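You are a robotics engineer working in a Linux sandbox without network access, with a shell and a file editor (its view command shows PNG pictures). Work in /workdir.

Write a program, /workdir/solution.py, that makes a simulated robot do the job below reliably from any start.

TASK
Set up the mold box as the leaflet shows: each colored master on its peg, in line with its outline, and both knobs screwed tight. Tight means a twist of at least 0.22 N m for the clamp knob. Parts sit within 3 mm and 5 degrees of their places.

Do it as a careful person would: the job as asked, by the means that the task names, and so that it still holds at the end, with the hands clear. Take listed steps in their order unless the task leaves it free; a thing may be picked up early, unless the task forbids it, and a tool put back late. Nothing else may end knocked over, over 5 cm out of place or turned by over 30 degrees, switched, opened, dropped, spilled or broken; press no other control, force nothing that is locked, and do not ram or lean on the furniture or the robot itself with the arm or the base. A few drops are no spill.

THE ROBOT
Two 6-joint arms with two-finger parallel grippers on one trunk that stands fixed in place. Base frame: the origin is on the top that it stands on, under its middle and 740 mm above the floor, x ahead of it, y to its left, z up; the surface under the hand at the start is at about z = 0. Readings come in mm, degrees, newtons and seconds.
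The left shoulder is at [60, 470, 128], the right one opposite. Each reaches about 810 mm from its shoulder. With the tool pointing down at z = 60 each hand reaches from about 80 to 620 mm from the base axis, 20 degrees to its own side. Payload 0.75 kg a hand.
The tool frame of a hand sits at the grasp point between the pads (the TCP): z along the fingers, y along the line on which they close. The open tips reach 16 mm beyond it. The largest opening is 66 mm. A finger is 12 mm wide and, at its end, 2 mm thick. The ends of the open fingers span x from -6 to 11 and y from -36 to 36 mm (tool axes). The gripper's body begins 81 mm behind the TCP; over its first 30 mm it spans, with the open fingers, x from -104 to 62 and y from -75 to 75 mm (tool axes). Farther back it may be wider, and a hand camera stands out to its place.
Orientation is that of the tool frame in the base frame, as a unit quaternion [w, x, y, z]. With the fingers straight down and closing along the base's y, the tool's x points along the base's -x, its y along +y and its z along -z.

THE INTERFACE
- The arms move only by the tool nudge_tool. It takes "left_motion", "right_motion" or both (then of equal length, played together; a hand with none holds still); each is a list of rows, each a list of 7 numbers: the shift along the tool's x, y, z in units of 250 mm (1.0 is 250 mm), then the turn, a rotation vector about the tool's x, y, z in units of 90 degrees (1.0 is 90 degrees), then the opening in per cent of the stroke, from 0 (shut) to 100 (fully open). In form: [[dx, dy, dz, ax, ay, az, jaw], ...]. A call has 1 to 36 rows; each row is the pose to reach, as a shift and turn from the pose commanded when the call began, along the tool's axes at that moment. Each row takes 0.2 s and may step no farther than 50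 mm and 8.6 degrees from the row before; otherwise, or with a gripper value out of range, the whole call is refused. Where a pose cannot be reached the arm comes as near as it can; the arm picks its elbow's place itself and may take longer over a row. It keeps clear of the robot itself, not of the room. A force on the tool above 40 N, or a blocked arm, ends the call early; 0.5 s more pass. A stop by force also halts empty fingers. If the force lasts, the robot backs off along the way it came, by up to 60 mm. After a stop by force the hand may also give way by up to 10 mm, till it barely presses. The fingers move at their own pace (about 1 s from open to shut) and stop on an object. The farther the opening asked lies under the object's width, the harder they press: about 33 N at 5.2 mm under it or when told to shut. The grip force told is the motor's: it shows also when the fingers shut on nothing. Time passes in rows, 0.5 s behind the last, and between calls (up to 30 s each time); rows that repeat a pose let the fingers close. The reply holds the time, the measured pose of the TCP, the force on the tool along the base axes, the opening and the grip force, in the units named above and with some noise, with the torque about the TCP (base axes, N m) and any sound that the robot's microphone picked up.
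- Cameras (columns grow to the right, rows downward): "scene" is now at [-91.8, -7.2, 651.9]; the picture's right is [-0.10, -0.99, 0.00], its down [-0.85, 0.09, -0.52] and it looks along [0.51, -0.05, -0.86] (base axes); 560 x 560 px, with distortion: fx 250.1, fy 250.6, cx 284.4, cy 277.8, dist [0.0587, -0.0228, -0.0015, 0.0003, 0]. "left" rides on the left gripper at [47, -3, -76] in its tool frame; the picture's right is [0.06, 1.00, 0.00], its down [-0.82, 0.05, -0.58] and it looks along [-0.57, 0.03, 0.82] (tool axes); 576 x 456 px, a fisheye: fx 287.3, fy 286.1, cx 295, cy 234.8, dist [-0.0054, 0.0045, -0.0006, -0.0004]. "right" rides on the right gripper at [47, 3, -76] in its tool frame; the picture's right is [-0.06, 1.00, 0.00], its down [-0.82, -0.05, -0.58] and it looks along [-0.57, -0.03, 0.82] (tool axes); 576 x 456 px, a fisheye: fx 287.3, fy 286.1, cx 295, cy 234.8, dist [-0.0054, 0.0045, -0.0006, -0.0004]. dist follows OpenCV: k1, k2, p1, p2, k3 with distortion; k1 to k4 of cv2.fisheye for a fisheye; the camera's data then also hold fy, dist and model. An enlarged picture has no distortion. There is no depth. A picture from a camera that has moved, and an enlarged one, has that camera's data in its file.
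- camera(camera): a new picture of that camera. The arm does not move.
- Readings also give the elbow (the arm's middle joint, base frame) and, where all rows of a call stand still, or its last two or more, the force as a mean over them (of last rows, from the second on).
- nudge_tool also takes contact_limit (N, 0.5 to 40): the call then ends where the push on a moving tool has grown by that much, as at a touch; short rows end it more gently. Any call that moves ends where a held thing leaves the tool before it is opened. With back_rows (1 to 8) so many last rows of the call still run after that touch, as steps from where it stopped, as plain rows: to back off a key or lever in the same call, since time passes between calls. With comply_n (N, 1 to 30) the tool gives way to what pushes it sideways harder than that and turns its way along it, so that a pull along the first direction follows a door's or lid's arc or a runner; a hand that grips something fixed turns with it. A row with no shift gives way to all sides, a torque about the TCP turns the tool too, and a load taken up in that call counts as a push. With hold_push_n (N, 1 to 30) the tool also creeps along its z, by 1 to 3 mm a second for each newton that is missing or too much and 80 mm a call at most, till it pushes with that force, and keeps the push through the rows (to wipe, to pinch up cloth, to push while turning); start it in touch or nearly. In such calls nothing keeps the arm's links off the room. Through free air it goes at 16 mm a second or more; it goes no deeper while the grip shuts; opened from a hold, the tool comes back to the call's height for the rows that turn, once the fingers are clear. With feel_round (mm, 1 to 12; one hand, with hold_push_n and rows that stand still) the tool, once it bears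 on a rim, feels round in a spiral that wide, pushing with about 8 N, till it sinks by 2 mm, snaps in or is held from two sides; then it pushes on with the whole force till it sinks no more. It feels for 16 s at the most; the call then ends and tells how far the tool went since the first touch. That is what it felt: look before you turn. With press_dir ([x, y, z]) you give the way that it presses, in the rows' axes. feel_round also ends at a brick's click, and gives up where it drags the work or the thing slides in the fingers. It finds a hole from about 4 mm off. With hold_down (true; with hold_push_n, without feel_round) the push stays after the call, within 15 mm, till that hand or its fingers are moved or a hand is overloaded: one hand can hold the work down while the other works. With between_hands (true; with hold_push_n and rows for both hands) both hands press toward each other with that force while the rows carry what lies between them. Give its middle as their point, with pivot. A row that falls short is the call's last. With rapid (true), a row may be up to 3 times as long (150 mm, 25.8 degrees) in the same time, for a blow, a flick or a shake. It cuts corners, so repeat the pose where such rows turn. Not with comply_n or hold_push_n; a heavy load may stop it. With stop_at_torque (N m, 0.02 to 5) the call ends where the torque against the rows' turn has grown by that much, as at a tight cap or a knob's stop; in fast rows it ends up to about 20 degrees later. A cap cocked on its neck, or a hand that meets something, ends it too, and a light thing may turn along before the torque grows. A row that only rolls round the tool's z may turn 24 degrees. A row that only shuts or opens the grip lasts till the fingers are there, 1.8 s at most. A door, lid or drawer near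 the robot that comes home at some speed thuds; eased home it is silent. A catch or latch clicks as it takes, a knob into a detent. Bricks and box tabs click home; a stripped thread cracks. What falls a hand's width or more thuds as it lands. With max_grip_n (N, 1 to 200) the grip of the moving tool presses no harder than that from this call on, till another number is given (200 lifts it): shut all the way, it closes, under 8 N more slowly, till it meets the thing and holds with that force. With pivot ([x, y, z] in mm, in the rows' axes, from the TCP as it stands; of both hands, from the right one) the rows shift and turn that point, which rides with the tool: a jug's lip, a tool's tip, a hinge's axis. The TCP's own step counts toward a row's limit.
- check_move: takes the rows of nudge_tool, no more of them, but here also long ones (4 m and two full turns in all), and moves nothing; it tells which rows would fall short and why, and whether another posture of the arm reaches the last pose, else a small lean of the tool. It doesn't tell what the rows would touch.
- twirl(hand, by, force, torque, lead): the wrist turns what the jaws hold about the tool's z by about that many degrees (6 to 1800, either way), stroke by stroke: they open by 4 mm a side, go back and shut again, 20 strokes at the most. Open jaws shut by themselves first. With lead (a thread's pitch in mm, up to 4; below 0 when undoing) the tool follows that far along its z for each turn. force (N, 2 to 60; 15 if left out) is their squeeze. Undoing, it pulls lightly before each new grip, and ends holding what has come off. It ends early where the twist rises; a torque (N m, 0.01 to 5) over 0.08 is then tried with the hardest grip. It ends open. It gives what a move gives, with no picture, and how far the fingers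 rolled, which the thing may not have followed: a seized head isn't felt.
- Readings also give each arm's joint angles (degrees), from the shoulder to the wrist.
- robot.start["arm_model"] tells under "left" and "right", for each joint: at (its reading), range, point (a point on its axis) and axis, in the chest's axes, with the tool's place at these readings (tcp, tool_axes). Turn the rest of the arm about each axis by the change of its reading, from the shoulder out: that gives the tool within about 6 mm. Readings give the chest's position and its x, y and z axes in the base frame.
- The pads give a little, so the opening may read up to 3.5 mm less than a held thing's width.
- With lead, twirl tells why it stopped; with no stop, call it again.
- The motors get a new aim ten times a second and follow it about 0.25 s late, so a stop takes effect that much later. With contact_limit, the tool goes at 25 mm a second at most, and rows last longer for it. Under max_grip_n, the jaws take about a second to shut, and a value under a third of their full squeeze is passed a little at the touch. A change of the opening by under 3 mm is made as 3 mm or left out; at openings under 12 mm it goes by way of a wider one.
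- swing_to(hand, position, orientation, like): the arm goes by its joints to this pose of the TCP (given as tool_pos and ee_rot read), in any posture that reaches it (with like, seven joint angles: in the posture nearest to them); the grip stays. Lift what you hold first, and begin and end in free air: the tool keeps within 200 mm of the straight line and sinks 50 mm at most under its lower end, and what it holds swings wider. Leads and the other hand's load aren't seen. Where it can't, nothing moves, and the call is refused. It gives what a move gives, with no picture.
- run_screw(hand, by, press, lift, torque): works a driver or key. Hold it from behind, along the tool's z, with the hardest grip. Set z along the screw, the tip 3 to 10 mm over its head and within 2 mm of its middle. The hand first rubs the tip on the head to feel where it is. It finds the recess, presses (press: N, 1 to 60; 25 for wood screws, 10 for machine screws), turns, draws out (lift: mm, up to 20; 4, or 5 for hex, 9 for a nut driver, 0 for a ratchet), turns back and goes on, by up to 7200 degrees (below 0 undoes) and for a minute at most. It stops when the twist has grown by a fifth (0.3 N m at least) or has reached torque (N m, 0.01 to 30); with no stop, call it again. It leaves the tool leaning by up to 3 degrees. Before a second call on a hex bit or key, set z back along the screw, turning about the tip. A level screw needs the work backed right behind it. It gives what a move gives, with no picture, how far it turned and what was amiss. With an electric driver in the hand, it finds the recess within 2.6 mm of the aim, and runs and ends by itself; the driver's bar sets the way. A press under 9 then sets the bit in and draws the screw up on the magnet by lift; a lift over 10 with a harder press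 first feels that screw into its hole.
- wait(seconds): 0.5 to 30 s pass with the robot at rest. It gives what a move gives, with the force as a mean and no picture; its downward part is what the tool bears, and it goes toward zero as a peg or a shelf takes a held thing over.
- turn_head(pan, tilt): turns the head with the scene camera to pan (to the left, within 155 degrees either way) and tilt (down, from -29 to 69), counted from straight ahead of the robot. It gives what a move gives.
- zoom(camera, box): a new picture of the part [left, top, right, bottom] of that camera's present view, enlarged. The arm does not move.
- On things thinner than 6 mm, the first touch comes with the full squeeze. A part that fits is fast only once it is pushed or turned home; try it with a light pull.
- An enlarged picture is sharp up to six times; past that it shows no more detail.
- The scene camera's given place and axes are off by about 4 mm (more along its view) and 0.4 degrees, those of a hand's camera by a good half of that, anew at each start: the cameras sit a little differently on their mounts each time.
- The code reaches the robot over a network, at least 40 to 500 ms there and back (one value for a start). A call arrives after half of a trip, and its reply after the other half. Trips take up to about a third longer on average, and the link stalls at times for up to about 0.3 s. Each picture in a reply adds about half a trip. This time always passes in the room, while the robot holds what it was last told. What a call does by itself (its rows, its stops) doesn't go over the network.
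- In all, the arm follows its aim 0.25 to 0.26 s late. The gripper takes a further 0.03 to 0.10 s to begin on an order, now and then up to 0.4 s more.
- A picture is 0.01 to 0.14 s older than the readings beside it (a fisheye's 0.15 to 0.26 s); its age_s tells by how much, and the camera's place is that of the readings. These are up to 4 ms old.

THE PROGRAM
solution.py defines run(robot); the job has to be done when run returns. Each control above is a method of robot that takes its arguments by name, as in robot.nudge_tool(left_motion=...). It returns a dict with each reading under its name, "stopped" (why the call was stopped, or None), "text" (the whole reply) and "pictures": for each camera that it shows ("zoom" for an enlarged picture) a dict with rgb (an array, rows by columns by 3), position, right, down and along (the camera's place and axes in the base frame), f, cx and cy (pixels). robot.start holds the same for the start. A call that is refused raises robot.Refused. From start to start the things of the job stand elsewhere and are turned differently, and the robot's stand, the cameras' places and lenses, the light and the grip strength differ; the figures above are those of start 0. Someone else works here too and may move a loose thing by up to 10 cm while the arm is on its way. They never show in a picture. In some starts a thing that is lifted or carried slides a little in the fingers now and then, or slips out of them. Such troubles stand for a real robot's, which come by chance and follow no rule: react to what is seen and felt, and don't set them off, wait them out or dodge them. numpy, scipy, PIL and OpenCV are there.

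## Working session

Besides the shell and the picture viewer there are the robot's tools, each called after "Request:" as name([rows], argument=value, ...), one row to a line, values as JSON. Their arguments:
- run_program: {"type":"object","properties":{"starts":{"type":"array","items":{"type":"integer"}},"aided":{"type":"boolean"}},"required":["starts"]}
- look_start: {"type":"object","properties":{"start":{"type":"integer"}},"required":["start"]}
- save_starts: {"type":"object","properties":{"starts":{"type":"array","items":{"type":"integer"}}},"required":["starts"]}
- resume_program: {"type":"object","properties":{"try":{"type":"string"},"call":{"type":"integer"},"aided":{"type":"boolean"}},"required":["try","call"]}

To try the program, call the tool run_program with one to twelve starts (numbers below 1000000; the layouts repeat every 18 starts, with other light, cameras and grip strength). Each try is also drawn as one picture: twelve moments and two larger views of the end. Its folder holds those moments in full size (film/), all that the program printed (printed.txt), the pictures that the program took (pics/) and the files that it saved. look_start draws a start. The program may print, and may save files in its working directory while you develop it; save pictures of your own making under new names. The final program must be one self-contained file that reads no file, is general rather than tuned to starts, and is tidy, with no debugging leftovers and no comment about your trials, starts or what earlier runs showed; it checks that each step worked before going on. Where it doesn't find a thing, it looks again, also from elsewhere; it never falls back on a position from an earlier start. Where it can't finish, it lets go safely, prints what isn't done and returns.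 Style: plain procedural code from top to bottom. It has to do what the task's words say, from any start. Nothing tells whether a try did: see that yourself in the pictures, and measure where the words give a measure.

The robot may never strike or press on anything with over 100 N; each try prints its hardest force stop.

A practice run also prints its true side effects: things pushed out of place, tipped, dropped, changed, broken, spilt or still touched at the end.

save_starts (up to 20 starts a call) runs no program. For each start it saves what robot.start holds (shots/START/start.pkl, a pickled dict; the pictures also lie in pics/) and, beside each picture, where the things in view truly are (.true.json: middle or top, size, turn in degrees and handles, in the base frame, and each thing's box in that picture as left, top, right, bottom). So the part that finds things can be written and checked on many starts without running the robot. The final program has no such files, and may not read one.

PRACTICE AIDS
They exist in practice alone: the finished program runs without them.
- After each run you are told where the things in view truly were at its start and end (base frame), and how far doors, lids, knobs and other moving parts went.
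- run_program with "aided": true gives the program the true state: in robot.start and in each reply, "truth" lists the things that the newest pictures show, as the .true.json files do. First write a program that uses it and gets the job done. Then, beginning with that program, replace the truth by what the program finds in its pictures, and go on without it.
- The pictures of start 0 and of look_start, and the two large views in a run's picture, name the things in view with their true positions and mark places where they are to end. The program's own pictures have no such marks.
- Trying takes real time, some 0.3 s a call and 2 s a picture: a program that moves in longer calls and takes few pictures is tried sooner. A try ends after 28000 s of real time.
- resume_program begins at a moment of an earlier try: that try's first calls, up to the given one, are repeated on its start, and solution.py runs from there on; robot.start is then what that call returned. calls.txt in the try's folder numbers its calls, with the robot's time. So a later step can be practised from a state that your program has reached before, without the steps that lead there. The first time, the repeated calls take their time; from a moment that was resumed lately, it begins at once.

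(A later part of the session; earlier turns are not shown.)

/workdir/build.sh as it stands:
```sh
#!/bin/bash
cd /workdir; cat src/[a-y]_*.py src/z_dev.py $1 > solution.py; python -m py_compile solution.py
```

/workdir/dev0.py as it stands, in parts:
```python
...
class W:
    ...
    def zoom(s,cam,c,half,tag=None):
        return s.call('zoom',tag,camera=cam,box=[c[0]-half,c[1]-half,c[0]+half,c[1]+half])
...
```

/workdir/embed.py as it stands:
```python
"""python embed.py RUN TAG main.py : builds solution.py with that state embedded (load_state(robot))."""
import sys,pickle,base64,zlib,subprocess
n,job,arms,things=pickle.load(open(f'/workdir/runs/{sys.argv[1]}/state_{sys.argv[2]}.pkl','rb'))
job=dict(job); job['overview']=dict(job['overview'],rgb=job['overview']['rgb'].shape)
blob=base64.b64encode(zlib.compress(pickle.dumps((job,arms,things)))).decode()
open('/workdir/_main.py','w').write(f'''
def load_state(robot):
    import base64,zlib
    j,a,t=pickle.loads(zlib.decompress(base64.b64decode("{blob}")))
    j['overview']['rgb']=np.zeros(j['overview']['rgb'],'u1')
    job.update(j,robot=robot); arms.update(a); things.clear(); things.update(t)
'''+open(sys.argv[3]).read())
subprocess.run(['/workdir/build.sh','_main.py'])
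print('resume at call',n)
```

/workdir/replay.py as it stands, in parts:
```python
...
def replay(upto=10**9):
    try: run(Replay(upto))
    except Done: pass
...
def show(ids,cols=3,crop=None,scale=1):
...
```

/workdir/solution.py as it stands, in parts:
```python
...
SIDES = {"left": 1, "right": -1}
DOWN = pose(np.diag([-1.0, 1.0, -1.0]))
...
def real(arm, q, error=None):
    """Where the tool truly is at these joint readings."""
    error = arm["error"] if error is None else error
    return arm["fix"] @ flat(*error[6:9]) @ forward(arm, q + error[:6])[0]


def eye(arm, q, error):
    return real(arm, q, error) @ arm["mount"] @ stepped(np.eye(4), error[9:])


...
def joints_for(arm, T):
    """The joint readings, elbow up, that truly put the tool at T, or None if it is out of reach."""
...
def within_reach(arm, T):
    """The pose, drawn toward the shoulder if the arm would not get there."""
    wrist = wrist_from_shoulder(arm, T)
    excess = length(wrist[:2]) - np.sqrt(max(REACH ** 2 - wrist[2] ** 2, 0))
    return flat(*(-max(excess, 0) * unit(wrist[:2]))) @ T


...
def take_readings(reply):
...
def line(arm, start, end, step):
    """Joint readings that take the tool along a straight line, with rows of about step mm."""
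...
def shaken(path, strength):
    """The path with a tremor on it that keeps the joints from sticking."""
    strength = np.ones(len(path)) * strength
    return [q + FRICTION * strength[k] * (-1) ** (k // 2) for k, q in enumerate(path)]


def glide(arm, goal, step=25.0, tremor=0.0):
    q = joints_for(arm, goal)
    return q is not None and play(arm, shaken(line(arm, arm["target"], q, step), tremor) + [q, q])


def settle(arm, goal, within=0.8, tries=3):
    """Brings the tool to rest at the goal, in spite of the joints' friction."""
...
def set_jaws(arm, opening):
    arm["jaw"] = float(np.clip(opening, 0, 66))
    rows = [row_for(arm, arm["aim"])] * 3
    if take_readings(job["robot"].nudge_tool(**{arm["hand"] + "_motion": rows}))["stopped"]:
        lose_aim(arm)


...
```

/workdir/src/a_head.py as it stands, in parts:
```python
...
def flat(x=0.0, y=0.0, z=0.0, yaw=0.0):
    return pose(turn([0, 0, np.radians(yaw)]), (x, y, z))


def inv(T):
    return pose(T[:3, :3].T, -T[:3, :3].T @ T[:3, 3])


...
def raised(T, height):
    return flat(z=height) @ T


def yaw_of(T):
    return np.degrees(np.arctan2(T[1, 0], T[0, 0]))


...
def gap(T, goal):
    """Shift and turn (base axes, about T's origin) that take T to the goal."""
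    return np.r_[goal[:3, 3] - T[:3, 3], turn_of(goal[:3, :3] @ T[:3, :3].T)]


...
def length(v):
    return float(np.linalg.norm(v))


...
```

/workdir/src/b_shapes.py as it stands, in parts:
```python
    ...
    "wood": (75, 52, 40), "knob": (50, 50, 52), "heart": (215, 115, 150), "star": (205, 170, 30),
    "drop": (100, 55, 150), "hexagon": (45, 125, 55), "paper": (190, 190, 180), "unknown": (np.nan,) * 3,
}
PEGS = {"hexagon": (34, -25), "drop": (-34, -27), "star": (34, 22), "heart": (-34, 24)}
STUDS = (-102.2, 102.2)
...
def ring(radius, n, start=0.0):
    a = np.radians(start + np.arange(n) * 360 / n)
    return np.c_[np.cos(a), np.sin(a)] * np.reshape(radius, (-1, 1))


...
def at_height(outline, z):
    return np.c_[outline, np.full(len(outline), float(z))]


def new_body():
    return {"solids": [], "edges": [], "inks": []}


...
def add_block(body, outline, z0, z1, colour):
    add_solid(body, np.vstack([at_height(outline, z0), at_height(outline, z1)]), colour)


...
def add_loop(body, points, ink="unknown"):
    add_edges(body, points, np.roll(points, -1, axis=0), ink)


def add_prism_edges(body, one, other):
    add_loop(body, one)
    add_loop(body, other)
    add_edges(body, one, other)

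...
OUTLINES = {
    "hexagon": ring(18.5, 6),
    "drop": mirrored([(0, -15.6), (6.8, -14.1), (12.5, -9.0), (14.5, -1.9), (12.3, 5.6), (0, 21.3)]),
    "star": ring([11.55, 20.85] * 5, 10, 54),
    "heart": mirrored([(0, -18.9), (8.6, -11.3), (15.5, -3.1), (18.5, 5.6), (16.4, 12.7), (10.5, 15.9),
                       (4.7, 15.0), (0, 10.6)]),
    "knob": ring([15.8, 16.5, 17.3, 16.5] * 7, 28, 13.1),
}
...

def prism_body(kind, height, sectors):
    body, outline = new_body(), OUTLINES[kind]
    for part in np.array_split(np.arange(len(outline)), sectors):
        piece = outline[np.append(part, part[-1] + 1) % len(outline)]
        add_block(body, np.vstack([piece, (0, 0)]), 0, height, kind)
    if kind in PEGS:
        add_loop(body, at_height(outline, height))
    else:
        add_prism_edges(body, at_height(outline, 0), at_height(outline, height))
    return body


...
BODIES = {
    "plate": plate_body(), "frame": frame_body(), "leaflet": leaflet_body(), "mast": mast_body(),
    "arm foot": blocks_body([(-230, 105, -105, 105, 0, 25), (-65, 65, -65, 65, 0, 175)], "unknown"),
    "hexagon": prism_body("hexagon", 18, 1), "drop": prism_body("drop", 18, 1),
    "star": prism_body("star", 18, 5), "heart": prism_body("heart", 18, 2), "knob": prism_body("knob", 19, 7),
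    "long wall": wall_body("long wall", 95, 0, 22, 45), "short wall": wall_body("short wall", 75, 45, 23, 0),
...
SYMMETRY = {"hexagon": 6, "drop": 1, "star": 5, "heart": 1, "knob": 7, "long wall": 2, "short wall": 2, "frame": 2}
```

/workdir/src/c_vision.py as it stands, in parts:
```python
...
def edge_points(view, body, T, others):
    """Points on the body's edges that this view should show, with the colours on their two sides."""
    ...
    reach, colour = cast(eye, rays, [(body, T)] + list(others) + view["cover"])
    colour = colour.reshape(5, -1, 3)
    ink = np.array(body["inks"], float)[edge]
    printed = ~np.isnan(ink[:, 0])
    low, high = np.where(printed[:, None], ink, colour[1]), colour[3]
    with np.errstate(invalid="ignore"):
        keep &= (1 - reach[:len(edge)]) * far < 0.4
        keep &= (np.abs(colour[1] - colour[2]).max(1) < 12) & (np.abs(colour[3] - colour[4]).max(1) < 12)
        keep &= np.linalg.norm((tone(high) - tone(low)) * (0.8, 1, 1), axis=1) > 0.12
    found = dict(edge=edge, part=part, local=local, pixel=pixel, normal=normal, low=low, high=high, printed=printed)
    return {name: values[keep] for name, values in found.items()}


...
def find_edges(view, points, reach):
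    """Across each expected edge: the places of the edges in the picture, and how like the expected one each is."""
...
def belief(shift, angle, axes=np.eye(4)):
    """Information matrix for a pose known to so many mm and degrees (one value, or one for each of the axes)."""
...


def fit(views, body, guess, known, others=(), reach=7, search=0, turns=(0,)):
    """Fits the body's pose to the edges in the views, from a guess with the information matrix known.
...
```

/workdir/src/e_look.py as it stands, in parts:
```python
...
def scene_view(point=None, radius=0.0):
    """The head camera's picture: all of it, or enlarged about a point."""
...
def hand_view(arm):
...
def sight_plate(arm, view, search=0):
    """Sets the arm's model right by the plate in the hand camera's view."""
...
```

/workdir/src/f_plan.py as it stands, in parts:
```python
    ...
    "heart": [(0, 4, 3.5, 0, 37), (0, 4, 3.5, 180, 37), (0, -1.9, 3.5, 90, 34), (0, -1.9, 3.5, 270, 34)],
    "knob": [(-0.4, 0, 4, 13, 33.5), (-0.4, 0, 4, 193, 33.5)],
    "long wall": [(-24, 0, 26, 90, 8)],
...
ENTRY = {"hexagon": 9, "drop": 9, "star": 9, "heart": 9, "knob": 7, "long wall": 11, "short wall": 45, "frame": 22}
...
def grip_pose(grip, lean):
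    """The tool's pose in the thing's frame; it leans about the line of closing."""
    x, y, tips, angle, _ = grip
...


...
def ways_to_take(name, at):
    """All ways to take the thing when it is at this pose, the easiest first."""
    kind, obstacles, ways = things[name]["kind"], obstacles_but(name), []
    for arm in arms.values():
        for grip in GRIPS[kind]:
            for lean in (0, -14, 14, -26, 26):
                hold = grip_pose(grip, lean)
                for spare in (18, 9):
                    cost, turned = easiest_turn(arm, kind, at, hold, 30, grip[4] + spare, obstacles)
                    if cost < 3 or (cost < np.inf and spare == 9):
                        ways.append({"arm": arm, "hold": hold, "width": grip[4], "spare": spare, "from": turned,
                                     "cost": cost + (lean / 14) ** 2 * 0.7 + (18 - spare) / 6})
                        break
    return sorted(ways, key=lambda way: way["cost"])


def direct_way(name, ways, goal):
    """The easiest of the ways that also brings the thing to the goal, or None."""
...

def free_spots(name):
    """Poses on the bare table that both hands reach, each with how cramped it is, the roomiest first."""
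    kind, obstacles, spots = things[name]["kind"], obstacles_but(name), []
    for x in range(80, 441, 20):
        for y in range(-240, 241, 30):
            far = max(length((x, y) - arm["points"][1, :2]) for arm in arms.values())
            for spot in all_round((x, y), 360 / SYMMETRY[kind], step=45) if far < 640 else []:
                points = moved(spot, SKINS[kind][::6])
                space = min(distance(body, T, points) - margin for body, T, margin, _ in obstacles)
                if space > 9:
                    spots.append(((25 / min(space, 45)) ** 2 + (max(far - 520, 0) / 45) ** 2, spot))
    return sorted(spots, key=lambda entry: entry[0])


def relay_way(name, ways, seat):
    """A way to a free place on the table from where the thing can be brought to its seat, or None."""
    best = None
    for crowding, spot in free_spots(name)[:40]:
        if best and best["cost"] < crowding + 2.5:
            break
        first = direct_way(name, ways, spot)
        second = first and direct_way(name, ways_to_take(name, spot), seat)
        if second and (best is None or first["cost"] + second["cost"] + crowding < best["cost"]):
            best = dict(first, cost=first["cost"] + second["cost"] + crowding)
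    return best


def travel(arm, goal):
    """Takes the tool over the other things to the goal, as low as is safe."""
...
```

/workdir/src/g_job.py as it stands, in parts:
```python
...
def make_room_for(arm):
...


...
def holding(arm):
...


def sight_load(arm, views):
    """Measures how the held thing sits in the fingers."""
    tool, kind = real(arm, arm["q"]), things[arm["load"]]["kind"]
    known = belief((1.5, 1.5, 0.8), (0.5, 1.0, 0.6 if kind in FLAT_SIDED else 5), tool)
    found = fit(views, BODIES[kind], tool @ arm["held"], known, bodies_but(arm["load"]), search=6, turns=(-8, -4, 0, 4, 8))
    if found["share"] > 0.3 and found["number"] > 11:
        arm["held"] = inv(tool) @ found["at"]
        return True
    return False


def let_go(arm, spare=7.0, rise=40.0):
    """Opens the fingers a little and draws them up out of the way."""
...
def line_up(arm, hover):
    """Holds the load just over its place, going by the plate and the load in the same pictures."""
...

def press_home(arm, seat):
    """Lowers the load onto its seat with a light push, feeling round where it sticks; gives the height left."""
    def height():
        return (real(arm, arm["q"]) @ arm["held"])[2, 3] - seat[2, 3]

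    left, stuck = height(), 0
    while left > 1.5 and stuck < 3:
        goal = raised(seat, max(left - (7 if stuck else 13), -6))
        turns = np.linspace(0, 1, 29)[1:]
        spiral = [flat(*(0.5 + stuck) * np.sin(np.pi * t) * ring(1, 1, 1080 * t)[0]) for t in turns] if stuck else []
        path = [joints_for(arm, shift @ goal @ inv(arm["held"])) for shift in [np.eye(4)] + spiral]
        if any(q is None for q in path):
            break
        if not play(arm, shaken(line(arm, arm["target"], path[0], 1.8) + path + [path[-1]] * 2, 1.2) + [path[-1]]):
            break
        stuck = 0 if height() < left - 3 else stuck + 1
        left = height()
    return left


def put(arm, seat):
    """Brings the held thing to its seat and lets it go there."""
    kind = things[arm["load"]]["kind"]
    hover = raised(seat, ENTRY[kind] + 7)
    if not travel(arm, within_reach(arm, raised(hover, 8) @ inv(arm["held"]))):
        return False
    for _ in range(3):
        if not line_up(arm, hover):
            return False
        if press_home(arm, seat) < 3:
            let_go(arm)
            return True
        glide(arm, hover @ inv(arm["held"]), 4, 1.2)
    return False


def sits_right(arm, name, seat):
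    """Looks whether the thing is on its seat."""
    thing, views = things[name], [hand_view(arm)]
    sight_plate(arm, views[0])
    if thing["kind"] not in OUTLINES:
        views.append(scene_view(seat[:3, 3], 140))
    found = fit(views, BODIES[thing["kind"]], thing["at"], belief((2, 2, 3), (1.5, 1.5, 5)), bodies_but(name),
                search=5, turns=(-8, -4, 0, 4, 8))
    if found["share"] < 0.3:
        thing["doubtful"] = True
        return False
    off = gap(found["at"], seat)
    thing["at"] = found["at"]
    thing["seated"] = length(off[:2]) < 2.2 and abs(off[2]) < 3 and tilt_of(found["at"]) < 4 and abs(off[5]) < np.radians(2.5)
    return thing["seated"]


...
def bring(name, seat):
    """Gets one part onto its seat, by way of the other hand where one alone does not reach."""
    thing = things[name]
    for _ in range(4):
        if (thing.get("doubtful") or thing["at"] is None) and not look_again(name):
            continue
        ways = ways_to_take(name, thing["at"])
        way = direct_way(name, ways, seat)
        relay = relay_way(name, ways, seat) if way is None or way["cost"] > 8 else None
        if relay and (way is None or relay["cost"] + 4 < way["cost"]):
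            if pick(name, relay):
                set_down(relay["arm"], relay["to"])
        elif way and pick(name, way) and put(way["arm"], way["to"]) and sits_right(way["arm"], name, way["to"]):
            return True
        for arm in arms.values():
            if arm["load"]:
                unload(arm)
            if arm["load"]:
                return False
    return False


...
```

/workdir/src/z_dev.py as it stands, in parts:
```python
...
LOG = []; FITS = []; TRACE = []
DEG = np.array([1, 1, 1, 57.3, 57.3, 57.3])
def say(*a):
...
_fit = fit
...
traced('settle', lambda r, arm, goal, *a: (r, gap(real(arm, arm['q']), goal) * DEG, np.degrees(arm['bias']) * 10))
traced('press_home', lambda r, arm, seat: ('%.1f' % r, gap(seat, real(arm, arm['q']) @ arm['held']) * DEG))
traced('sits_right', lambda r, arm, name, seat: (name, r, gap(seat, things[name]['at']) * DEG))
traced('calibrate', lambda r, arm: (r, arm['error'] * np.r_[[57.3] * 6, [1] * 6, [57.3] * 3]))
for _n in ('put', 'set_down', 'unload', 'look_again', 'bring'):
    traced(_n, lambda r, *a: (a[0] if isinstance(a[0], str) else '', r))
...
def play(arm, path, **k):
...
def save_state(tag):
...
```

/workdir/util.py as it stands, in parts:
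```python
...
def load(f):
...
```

View /workdir/pics/a.png

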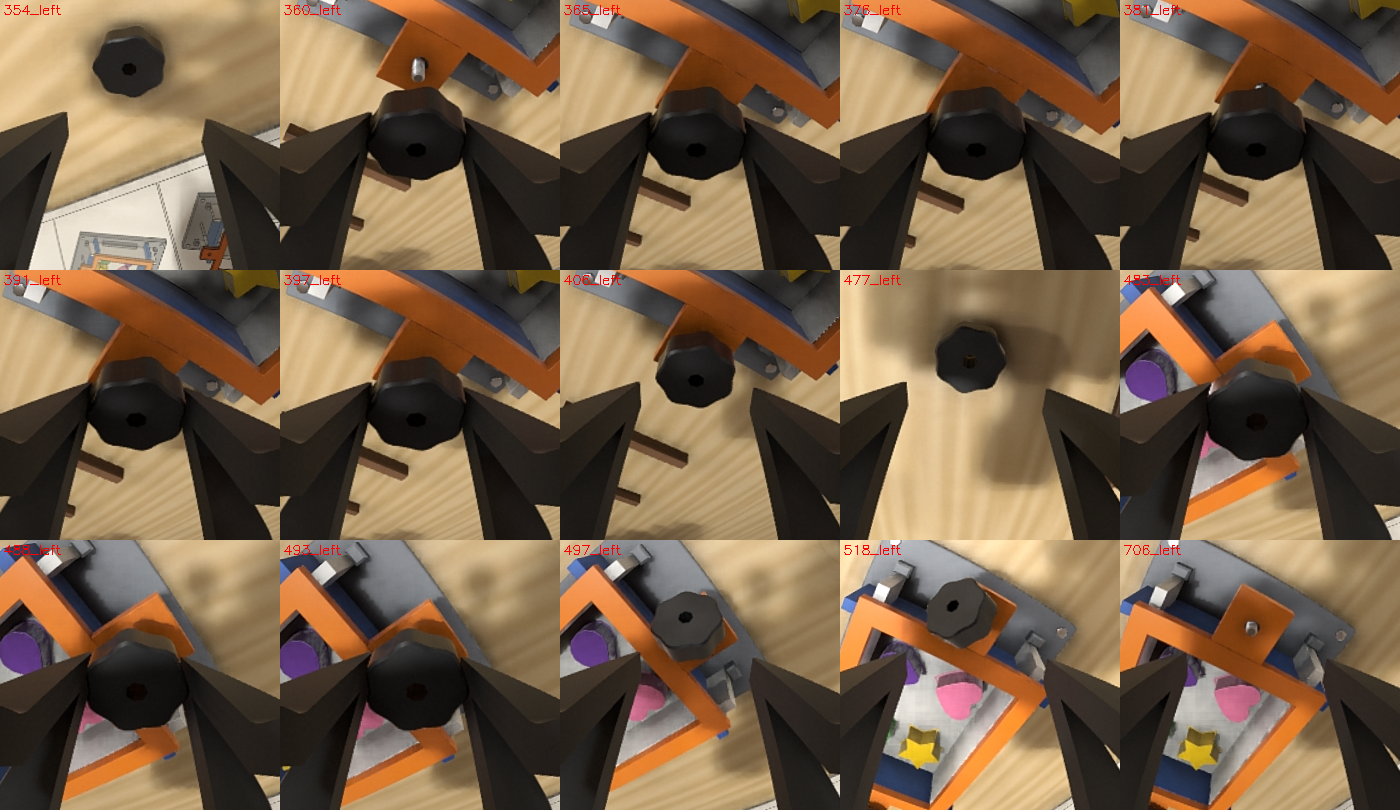

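```bash
cd /workdir; python replay.py 015_start0 "replay(140); show([0,2,12,50,52,56],3,230,4)"
```

```text
knob 2 False
```

View /workdir/pics/a.png

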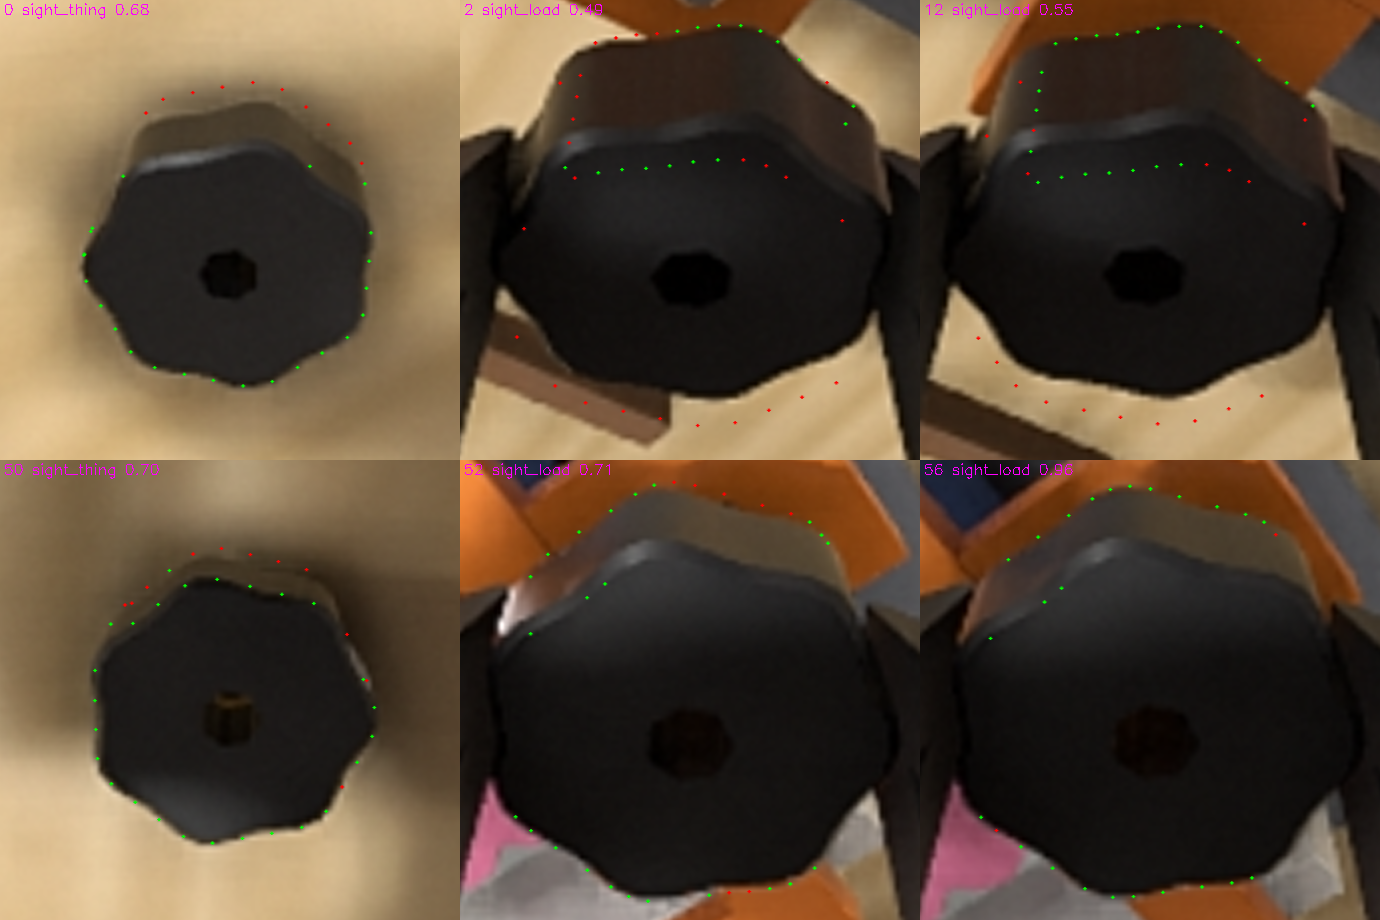

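```bash
cd /workdir; python - <<'E'
import json,glob
j=json.load(open(sorted(glob.glob('shots/0/pics/*scene*.true.json'))[0]))
L=j if isinstance(j,list) else j.get('things',j)
for t in L:
    if 'knob' in str(t): print(t)
E
python - <<'E'
import cv2,numpy as np
def crop(f,x,y,r,s): 
    i=cv2.imread(f)[y-r:y+r,x-r:x+r]; i=(255*(i/255.)**0.6).astype('u1'); return cv2.resize(i,(400,400),interpolation=cv2.INTER_CUBIC)
P='/workdir/runs/'
import glob
z=sorted(glob.glob(P+'015_start0/pics/*zoom.png'),key=lambda f:int(f.split('/')[-1].split('_')[0]))
print([f[-12:-9] for f in z], cv2.imread(z[0]).shape)
ims=[crop(P+'015_start0/pics/518_left.png',280,130,55,0),crop(P+'012_start0/pics/364_zoom.png',265,275,60,0),crop(P+'012_start0/pics/379_zoom.png',270,275,60,0)]
cv2.imwrite('/workdir/pics/a.png',np.hstack(ims))
E
```

```text
{'name': 'clamp knob', 'centre': [84.0, 304.0, 10.0], 'size': [34.0, 34.0, 19.0], 'yaw': 170.0, 'tilt': 0, 'foot_top_z': [0.0, 19.0], 'box': [139, 355, 156, 370]}
{'name': 'clamp knob', 'centre': [410.0, 237.0, 10.0], 'size': [34.0, 34.0, 19.0], 'yaw': -169.0, 'tilt': 0, 'foot_top_z': [0.0, 19.0], 'box': [183, 247, 194, 258]}
['409', '410', '411', '412', '413', '415', '416', '417', '418', '419', '421', '422', '423', '424', '425', '500', '501', '502', '503', '504', '506', '507', '508', '509', '510', '512', '513', '514', '515', '516', '634', '742'] (560, 560, 3)
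```

View /workdir/pics/a.png

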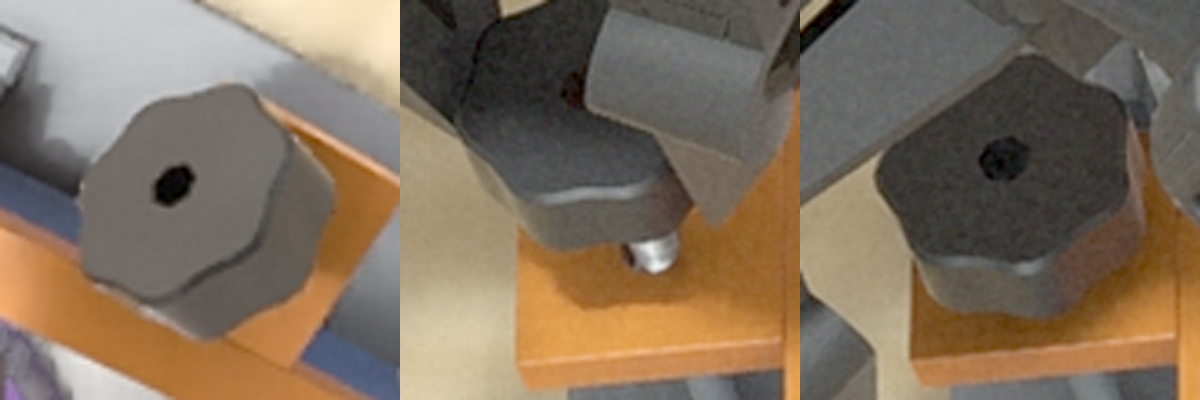

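```bash
cd /workdir; cat > t22.py <<'E'
replay(140)
ids=[0,2,4,8,12,14,50,52,54,56]
def kb(z0,rs,z1=19):
    b=new_body(); o=ring(list(rs)*7,len(rs)*7,13.1)
    n=len(rs)
    for part in np.array_split(np.arange(len(o)),7):
        piece=o[np.append(part,part[-1]+1)%len(o)]; add_block(b,np.vstack([piece,(0,0)]),z0,z1,'knob')
    add_loop(b,at_height(o,z0)); add_loop(b,at_height(o,z1-0.3)); 
    return b
def score(b,show=False):
    tot=0; out=[]
    for k in ids:
        n,caller,views,body,T,others,share,guess=FITS[k]
        best=None
        for g in (T,guess):
            f=_fit(views,b,g,belief((4,4,2.0),(0.7,0.7,8)),others,search=5,turns=(-8,0,8))
            if best is None or f['number']>best['number']: best=f
        pts=edge_points(views[0],b,best['at'],others); place,like=find_edges(views[0],pts,3)
        s=np.max(np.where(like>0.2,np.exp(-(place/0.6)**2/2),0),1).mean(); tot+=s; out.append((k,s,gap(guess,best['at'])[:3]))
        if show: FITS[k]=(n,caller,views,b,best['at'],others,best['share'],guess)
    return tot/len(ids),out
import sys
for z0 in (3,4,5,6,7):
    print(z0,[ '%.3f'%score(kb(z0,np.array([15.8,16.5,17.3,16.5])*s))[0] for s in (0.97,0.985,1.0)])
E
python replay.py 015_start0 "exec(open('t22.py').read())"
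```

```text
knob 2 False
3 ['0.472', '0.495', '0.500']
4 ['0.478', '0.495', '0.502']
5 ['0.487', '0.512', '0.518']
6 ['0.518', '0.517', '0.527']
7 ['0.505', '0.524', '0.519']
```

```bash
cd /workdir; python - <<'E'
s=open('t22.py').read().split('import sys')[0]
s+='''
s,out=score(kb(6,np.array([15.8,16.5,17.3,16.5])),True)
for o in out: print(o[0],'%.2f'%o[1],o[2],end='; ')
show([0,2,12,14,50,52,56,54],4,180,3.3)
'''
open('t23.py','w').write(s)
E
python replay.py 015_start0 "exec(open('t23.py').read())"
```

```text
knob 2 False
0 0.75 [-0.1 -0.6 -2.7]; 2 0.26 [ 1.7 -6.4  1.5]; 4 0.24 [1.2 2.8 1.7]; 8 0.18 [0.4 1.3 0.8]; 12 0.28 [1.1 2.4 0.9]; 14 0.59 [-2.5  1.  -2.1]; 50 0.63 [ 0.3 -1.5 -3.4]; 52 0.81 [0.9 0.9 1.1]; 54 0.76 [-1.7  0.7  2.3]; 56 0.76 [-2.1  1.5  3.2]; 
```

View /workdir/pics/a.png

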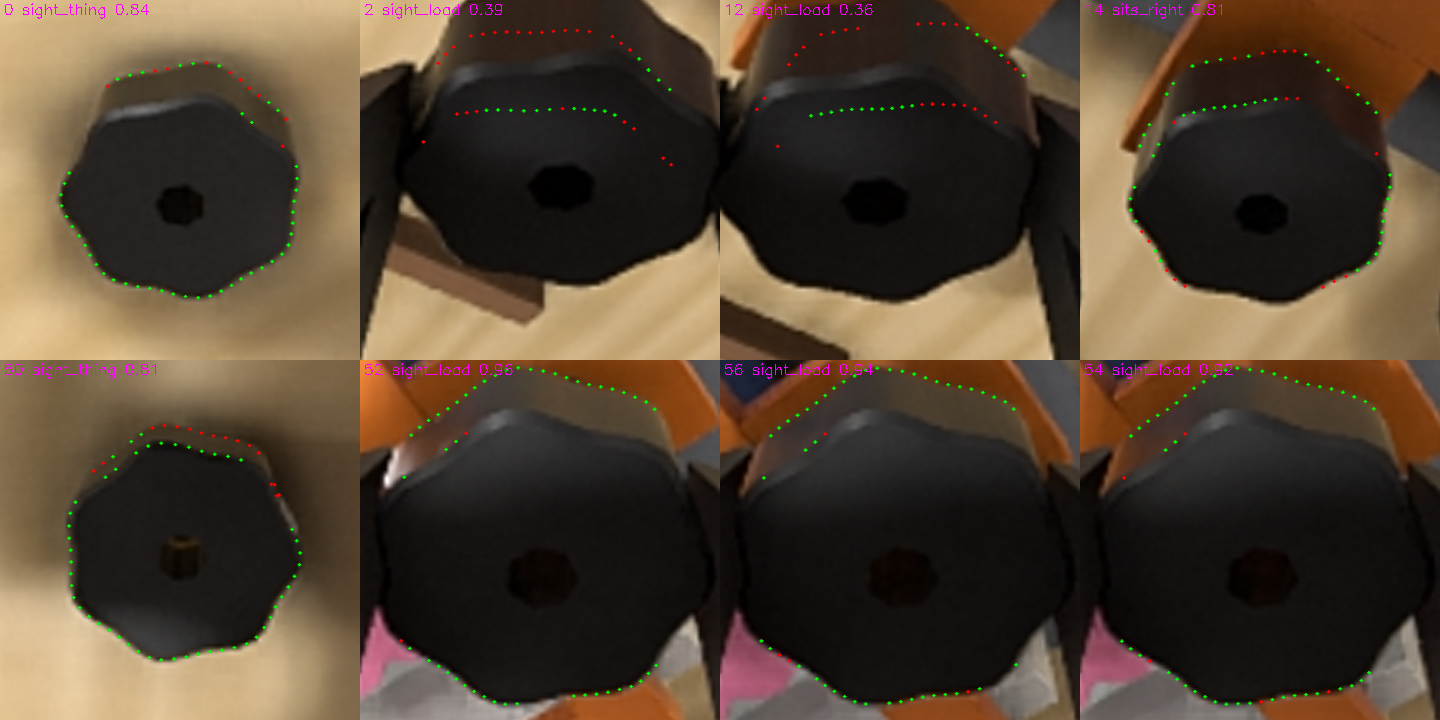

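```bash
cd /workdir; python - <<'E'
def sub(p,a,b):
    s=open(p).read(); assert s.count(a)==1,(p,a,s.count(a)); open(p,'w').write(s.replace(a,b))
B='src/b_shapes.py'
sub(B,'''def prism_body(kind, height, sectors):
    body, outline = new_body(), OUTLINES[kind]
    for part in np.array_split(np.arange(len(outline)), sectors):
        piece = outline[np.append(part, part[-1] + 1) % len(outline)]
        add_block(body, np.vstack([piece, (0, 0)]), 0, height, kind)
    if kind in PEGS:
        add_loop(body, at_height(outline, height))
    else:
        add_prism_edges(body, at_height(outline, 0), at_height(outline, height))
    return body
''','''def prism_body(kind, z0, z1, sectors):
    body, outline = new_body(), OUTLINES[kind]
    for part in np.array_split(np.arange(len(outline)), sectors):
        piece = outline[np.append(part, part[-1] + 1) % len(outline)]
        add_block(body, np.vstack([piece, (0, 0)]), z0, z1, kind)
    add_loop(body, at_height(outline, z1))
    return body


def knob_body():
    """A lobed head on a hub, with a hole through both."""
    body = prism_body("knob", 6, 18.7, 7)
    add_loop(body, at_height(OUTLINES["knob"], 6))
    add_block(body, ring(10, 8), 0, 6, "knob")
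    add_block(body, ring(3.4, 7, 38.8), 18, 18.8, "hole")
    add_loop(body, at_height(ring(3.4, 7, 38.8), 18.8))
    return body
''')
sub(B,'''    "hexagon": prism_body("hexagon", 18, 1), "drop": prism_body("drop", 18, 1),
    "star": prism_body("star", 18, 5), "heart": prism_body("heart", 18, 2), "knob": prism_body("knob", 19, 7),''','''    "hexagon": prism_body("hexagon", 0, 18, 1), "drop": prism_body("drop", 0, 18, 1),
    "star": prism_body("star", 0, 18, 5), "heart": prism_body("heart", 0, 18, 2), "knob": knob_body(),''')
sub(B,'''"paper": (190, 190, 180), "unknown": (np.nan,) * 3,
''','''"paper": (190, 190, 180), "hole": (20, 18, 18),
    "unknown": (np.nan,) * 3,
''')
sub('src/c_vision.py','''axis=1) > 0.12
''','''axis=1) > 0.12
        keep &= np.abs(high - low).max(1) > 18
''')
E
cat > t23.py <<'E'
old=FITS[:]
replay(140)
F=[FITS[k] for k in (0,2,12,14,50,52,56,58)]
exec(''.join(open(f).read() for f in ['src/b_shapes.py','src/c_vision.py']))
FITS[:]=[]
for n,caller,views,body,T,others,share,guess in F:
    b=BODIES['knob']
    if caller=='sight_load': guess=F[1][7] if n<20 else F[5][7] if n==126 else guess
    f=fit(views,b,guess,belief((3,3,2.0),(0.7,0.7,8)),others,search=6,turns=(-8,0,8))
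    print(n,'%.2f'%f['share'],f['number'],gap(guess,f['at'])*DEG,end='; ')
    FITS.append((n,caller,views,b,f['at'],others,f['share'],guess))
show(range(8),4,180,2.8)
E
python replay.py 015_start0 "exec(open('t23.py').read())"
```

```text
knob 2 False
2 0.87 54 [-0.2 -0.6 -2.6  0.2  0.2  1.6]; 8 0.64 41 [ 0.7 -0.1  1.7  0.3  0.2  0.2]; 42 0.68 44 [-2.6  3.1 -0.  -0.   0.1  1.3]; 51 0.70 46 [-2.4  1.1 -1.5  0.3  0.3  0.8]; 120 0.71 46 [ 0.3 -1.5 -3.2  0.1  0.1  2.2]; 126 0.85 51 [0.8 1.  1.2 0.1 0.  0.9]; 135 0.77 47 [-2.1  1.5  3.2  0.1 -0.   0.5]; 139 0.23 14 [-1.9  0.5 -0.9  0.1  0.1 -1.9]; 
```

View /workdir/pics/a.png

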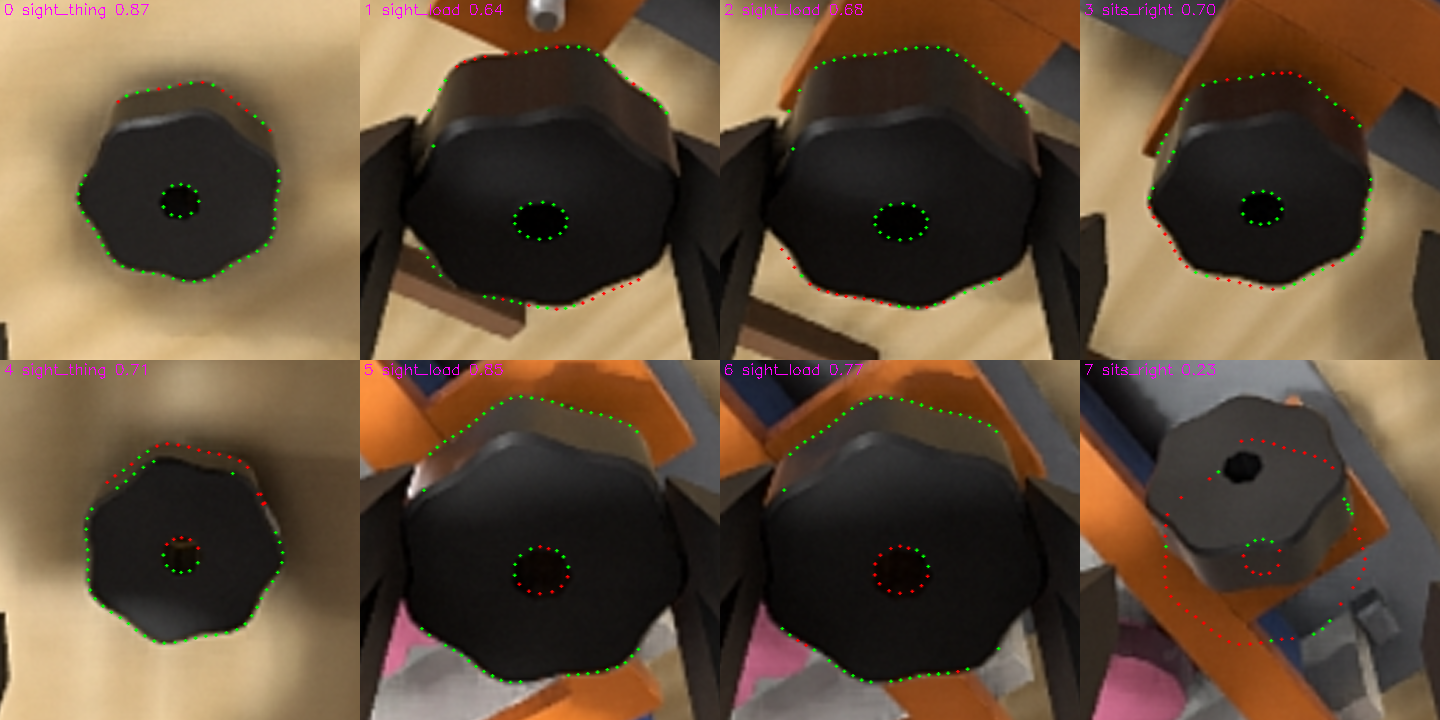

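```bash
cd /workdir; grep -h sight_thing runs/011_start*/trace.txt | awk '{printf "%s %s %s %s | ",$4,$7,$8,$9}'; echo; python - <<'E'
def sub(p,a,b):
    s=open(p).read(); assert s.count(a)==1,(p,a,s.count(a)); open(p,'w').write(s.replace(a,b))
sub('src/b_shapes.py','[15.8, 16.5, 17.3, 16.5]','[15.55, 16.25, 17.0, 16.25]')
P='src/f_plan.py'
sub(P,'"knob": [(-0.4, 0, 4, 13, 33.5), (-0.4, 0, 4, 193, 33.5)],','"knob": [(-0.4, 0, 5, 13, 33.5), (-0.4, 0, 5, 193, 33.5)],')
sub(P,'''"spare": spare, "from": turned,
                                     "cost": cost + (lean / 14) ** 2 * 0.7 + (18 - spare) / 6})''','''"spare": spare, "from": turned,
                                     "lean": lean, "cost": cost + (lean / 14) ** 2 * 0.7 + (18 - spare) / 6})''')
sub(P,'''def free_spots(name):''','''def nearest_arm(T):
    return min(arms.values(), key=lambda arm: length(T[:3, 3] - arm["points"][1]))


def seating_way(name, ways, seat):
    """Like direct_way; a knob has to be held upright, by the hand that turns it."""
    if things[name]["kind"] == "knob":
        ways = [way for way in ways if way["arm"] is nearest_arm(seat) and way["lean"] == 0]
    return direct_way(name, ways, seat)


def free_spots(name):''')
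sub(P,'first and direct_way(name, ways_to_take(name, spot), seat)','first and seating_way(name, ways_to_take(name, spot), seat)')
G='src/g_job.py'
s=open(G).read()
a=s.index('def press_home'); b=s.index('def sits_right')
s=s[:a]+'''def press_home(arm, seat):
    """Lowers the load onto its seat with a light push, feeling round where it sticks; True if it got there."""
    def height():
        return (real(arm, arm["q"]) @ arm["held"])[2, 3] - seat[2, 3]

    sweep = np.array((3.0, 1.3) if "wall" in things[arm["load"]]["kind"] else (1.9, 1.9))
    left, stuck = height(), 0
    while stuck < (1 if left < 2.8 else 4):
        goal = raised(seat, max(left - (5 if stuck else 13), -7))
        parts = np.linspace(0, 1, 33)[1:] if stuck else []
        shifts = [flat(*sweep * (stuck + 0.5) / 1.5 * np.sin(np.pi * t) ** 0.5 * ring(1, 1, 1080 * t + 120 * stuck)[0], 0,
                       0.6 * stuck * np.sin(4 * np.pi * t)) for t in parts]
        path = [joints_for(arm, goal @ shift @ inv(arm["held"])) for shift in [np.eye(4)] + shifts]
        if any(q is None for q in path):
            return False
        if not play(arm, shaken(line(arm, arm["target"], path[0], 1.8) + path + [path[-1]] * 2, 1.2) + [path[-1]]):
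            return False
        stuck = 0 if height() < left - 2.5 else stuck + 1
        left = height()
    return -5 < left < 2.8 and holding(arm)


def put(arm, seat):
    """Brings the held thing to its seat and lets it go there."""
    kind = things[arm["load"]]["kind"]
    hover = raised(seat, ENTRY[kind] + 7)
    if not travel(arm, within_reach(arm, raised(hover, 8) @ inv(arm["held"]))):
        return False
    for _ in range(3):
        if not line_up(arm, hover):
            return False
        if press_home(arm, seat) and (kind != "knob" or start_thread(arm, seat)):
            let_go(arm, 16 if kind == "knob" else 7)
            return True
        here = real(arm, arm["target"])
        glide(arm, raised(here, hover[2, 3] - (here @ arm["held"])[2, 3]), 4, 1.2)
        travel(arm, hover @ inv(arm["held"]))
    return False


'''+s[b:]
open(G,'w').write(s)
sub(G,'way = direct_way(name, ways, seat)','way = seating_way(name, ways, seat)')
sub(G,'''    """Looks whether the thing is on its seat."""
    thing, views = things[name], [hand_view(arm)]
''','''    """Looks whether the thing is on its seat; a knob has shown that by withstanding the pull."""
    thing = things[name]
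    if thing["kind"] == "knob":
        thing.update(at=seat, seated=True)
        return True
    views = [hand_view(arm)]
''')
D='src/z_dev.py'
sub(D,"('%.1f' % r, gap(seat","(r, gap(seat")
sub(D,"for _n in ('put',","for _n in ('start_thread', 'put',")
E
cat > src/h_knobs.py <<'E'


# ---------------------------------------------------------------- the knobs

STROKE = 6 * 360 / SYMMETRY["knob"]
KNOB_HOLD = grip_pose((0, 0, 7.5, 90, 33.5), 0) @ flat(1.5)


def round_stud(arm, stud, angle, height=0.0):
    """The tool's pose for turning a knob on this stud; the angle counts from the middle of the wrist's range."""
    hold = inv(arm["held"]) if arm["load"] else KNOB_HOLD
    away = stud[:2, 3] - arm["points"][1, :2]
    yaw = np.degrees(np.arctan2(away[1], away[0])) + angle - yaw_of(hold @ DOWN)
    return flat(*stud[:3, 3] + (0, 0, height), yaw) @ hold


def wrist_angle(arm):
    return np.degrees(arm["target"][5] + arm["error"][5]) * SIDES[arm["hand"]]


def roll(arm, stud, end, height=0.0, step=7.9, **options):
    """Turns the tool about the stud, on to the angle end; False if it was stopped."""
    angles = np.linspace(wrist_angle(arm), end, 2 + int(abs(end - wrist_angle(arm)) / step))[1:]
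    path = [joints_for(arm, round_stud(arm, stud, angle, height)) for angle in angles]
    return all(q is not None for q in path) and play(arm, path + path[-1:], **options)


def start_thread(arm, seat):
    """Turns the held knob back, then onto its stud, and tries it with a light pull."""
    if not (roll(arm, seat, STROKE / 2, -4) and roll(arm, seat, -STROKE / 2, -6, stop_at_torque=0.45)):
        return False
    before = real(arm, arm["q"])[2, 3]
    glide(arm, round_stud(arm, seat, -STROKE / 2, 7), 1.5, 1.1)
    fast = real(arm, arm["q"])[2, 3] < before + 3.5 and holding(arm)
    return fast and glide(arm, round_stud(arm, seat, -STROKE / 2), 3)


def reach_knob(arm, stud):
    """Sets the open fingers round the knob on this stud."""
    make_room_for(arm)
    arm["jaw"] = 52.0
    if not travel(arm, round_stud(arm, stud, 0, 45)):
        return False
    sight_plate(arm, hand_view(arm))
    return (roll(arm, stud, STROKE / 2, 45) and settle(arm, round_stud(arm, stud, STROKE / 2, 28), 1.5)
            and glide(arm, round_stud(arm, stud, STROKE / 2), 3, 1.15))
E
cat > main3.py <<'E'
def info(arm,stud,tag):
    r=LOG[-1][2]; T=real(arm,arm['q'])@inv(KNOB_HOLD); h=arm['hand']
    say(tag,T[:3,3]-stud[:3,3],'%.0f'%(np.degrees(arm["q"][5] + arm["error"][5]) * SIDES[h]),'Fz',r[h+'_force'][2],'Tz',r[h+'_wrist_torque'][2],'w',r[h+'_width'],'STOP' if r['stopped'] else '')
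def strokes(arm,stud,n,torque):
    for k in range(n):
        if k: 
            glide(arm,round_stud(arm,stud,-STROKE/2),4); set_jaws(arm,52); roll(arm,stud,STROKE/2)
        settle(arm,round_stud(arm,stud,STROKE/2),1.2,2)
        set_jaws(arm,0)
        ok=roll(arm,stud,-STROKE/2,-3,stop_at_torque=torque); info(arm,stud,'turn')
        if not ok: return False
    return True
def leave(arm,stud):
    a=wrist_angle(arm); glide(arm,round_stud(arm,stud,a),4); set_jaws(arm,52); glide(arm,round_stud(arm,stud,a,45),5,1.1)
def dev_main(robot):
    load_state(robot)
    plate=things['plate']['at']
    names=sorted(('knob 1','knob 2'),key=lambda n:things[n]['at'][1,3])
    studs=sorted((plate@flat(x,0,63) for x in STUDS),key=lambda T:T[1,3])
    for name,stud,n in zip(names,studs,(4,4)):
        ok=bring(name,raised(stud,6.6)); print(name,ok)
        if not ok: return
        arm=nearest_arm(stud); reach_knob(arm,stud)
        strokes(arm,stud,n,0.45)
        if name==names[0]: leave(arm,stud)
    save_state('both')
    glide(arm,round_stud(arm,stud,-STROKE/2),4); set_jaws(arm,52); roll(arm,stud,STROKE/2)
    strokes(arm,stud,4,0.3)
    save_state('snug')
    for k in range(12):
        r=take_readings(robot.nudge_tool(**{arm['hand']+'_motion':[[0,0,0,0,0,d/90,0] for d in (1,2,3,3,3,3)]})); info(arm,stud,'tight')
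        if abs(r[arm['hand']+'_wrist_torque'][2])>0.55: break
    scene_view(plate[:3,3]+(0,0,50),130)
E
python embed.py 011_start0 end main3.py; sed -i 's/^def sub.*//' /dev/null; cat > tr.sh <<'E'
#!/bin/bash
# tr.sh RUN [grep -v pattern] [width]
cat /workdir/runs/$1/trace.txt | grep -v "travel (True\|settle (True\|sight_plate 0.[6-9]\|STATE\|put (\|identify${2:+\\|$2}" | sed 's/array//g; s/np\.//g; s/True_/T/g; s/False_/F/g; s/  */ /g; s/\[ /[/g; s/ \]/]/g; s/ ,/,/g' | cut -c1-${3:-110}
E
chmod +x tr.sh
```

```text
1.00 3.7 0.8 2.8 | 0.95 0.2 -1.2 -1.8 | 1.00 2.2 3. 3.9 | 0.92 0.5 -0.1 0.6 | 1.00 -0.3 -1.4 0.1 | 0.97 0.2 -0.6 -0. | 1.00 -0.2 -0.9 0. | 0.98 0.5 -0.1 -0. | 0.97 -0.7 1. -0.1 | 0.80 1.1 2.4 2. | 1.00 0.9 -0. 0.1 | 0.95 0.4 -0. -0.1 | 0.81 1.3 0.5 -0.3 | 0.96 0.4 0.3 -0.1 | 0.92 0.5 -0.6 0.5 | 0.96 0.1 -1. 0.9 | 0.99 0.1 -0.5 0.5 | 1.00 0.5 -0.9 0.3 | 0.94 -0.4 1.4 -0. | 0.78 0.4 0.6 0.3 | 
resume at call 302sed: couldn't edit /dev/null: not a regular file
```

Request:
resume_program(try="011_start0", call=302)

```text
start 0: the program ran to its end; ended at 1467 s after 195 calls; force stops 1, the hardest at 41 N; side effects: mb knob0 is still touched; picture: runs/016_start0/film.png
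truly, at the start (base frame, mm): heart master middle [7.0, -194.0, 9.0], turned 49.0 degrees; star master middle [546.0, -288.0, 9.0], turned -133.0 degrees; drop master middle [51.0, -95.0, 9.0], turned 44.0 degrees; hexagon master middle [526.0, -353.0, 9.0], turned -165.0 degrees; long wall middle [240.0, 267.0, 29.0], turned -89.0 degrees; short wall middle [198.0, 266.0, 29.0], turned -89.0 degrees; long wall middle [324.0, 268.0, 29.0], turned -89.0 degrees; short wall middle [282.0, 267.0, 29.0], turned -89.0 degrees; clamp frame middle [239.0, -306.0, 18.0], turned -95.0 degrees; clamp knob middle [84.0, 304.0, 10.0], turned 170.0 degrees; clamp knob middle [410.0, 237.0, 10.0], turned -169.0 degrees; wall rack middle [261.0, 267.0, 9.0], turned -89.0 degrees; leaflet middle [573.0, 82.0, 133.0], turned -97.0 degrees; frame rest middle [239.0, -306.0, 7.0], turned -95.0 degrees
truly, at the end (base frame, mm): heart master middle [258.0, 34.0, 27.0], turned -90.0 degrees; star master middle [259.0, -34.0, 27.0], turned -90.0 degrees; drop master middle [211.0, 34.0, 27.0], turned -91.0 degrees; hexagon master middle [210.0, -34.0, 27.0], turned -150.0 degrees; long wall middle [180.0, 0.0, 35.0], turned -90.0 degrees; short wall middle [235.0, 74.0, 34.0], turned 0.0 degrees; long wall middle [289.0, 0.0, 34.0], turned -90.0 degrees; short wall middle [235.0, -75.0, 35.0], turned 0.0 degrees; clamp frame middle [235.0, 1.0, 62.0], turned -90.0 degrees; clamp knob middle [235.0, 102.0, 74.0], turned 124.0 degrees; clamp knob middle [235.0, -102.0, 76.0], turned -34.0 degrees; wall rack middle [254.0, 269.0, 9.0], turned -88.0 degrees; frame rest middle [239.0, -306.0, 7.0], turned -95.0 degrees; leaflet middle [573.0, 82.0, 133.0], turned -97.0 degrees
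knob 2 True
knob 1 True
```

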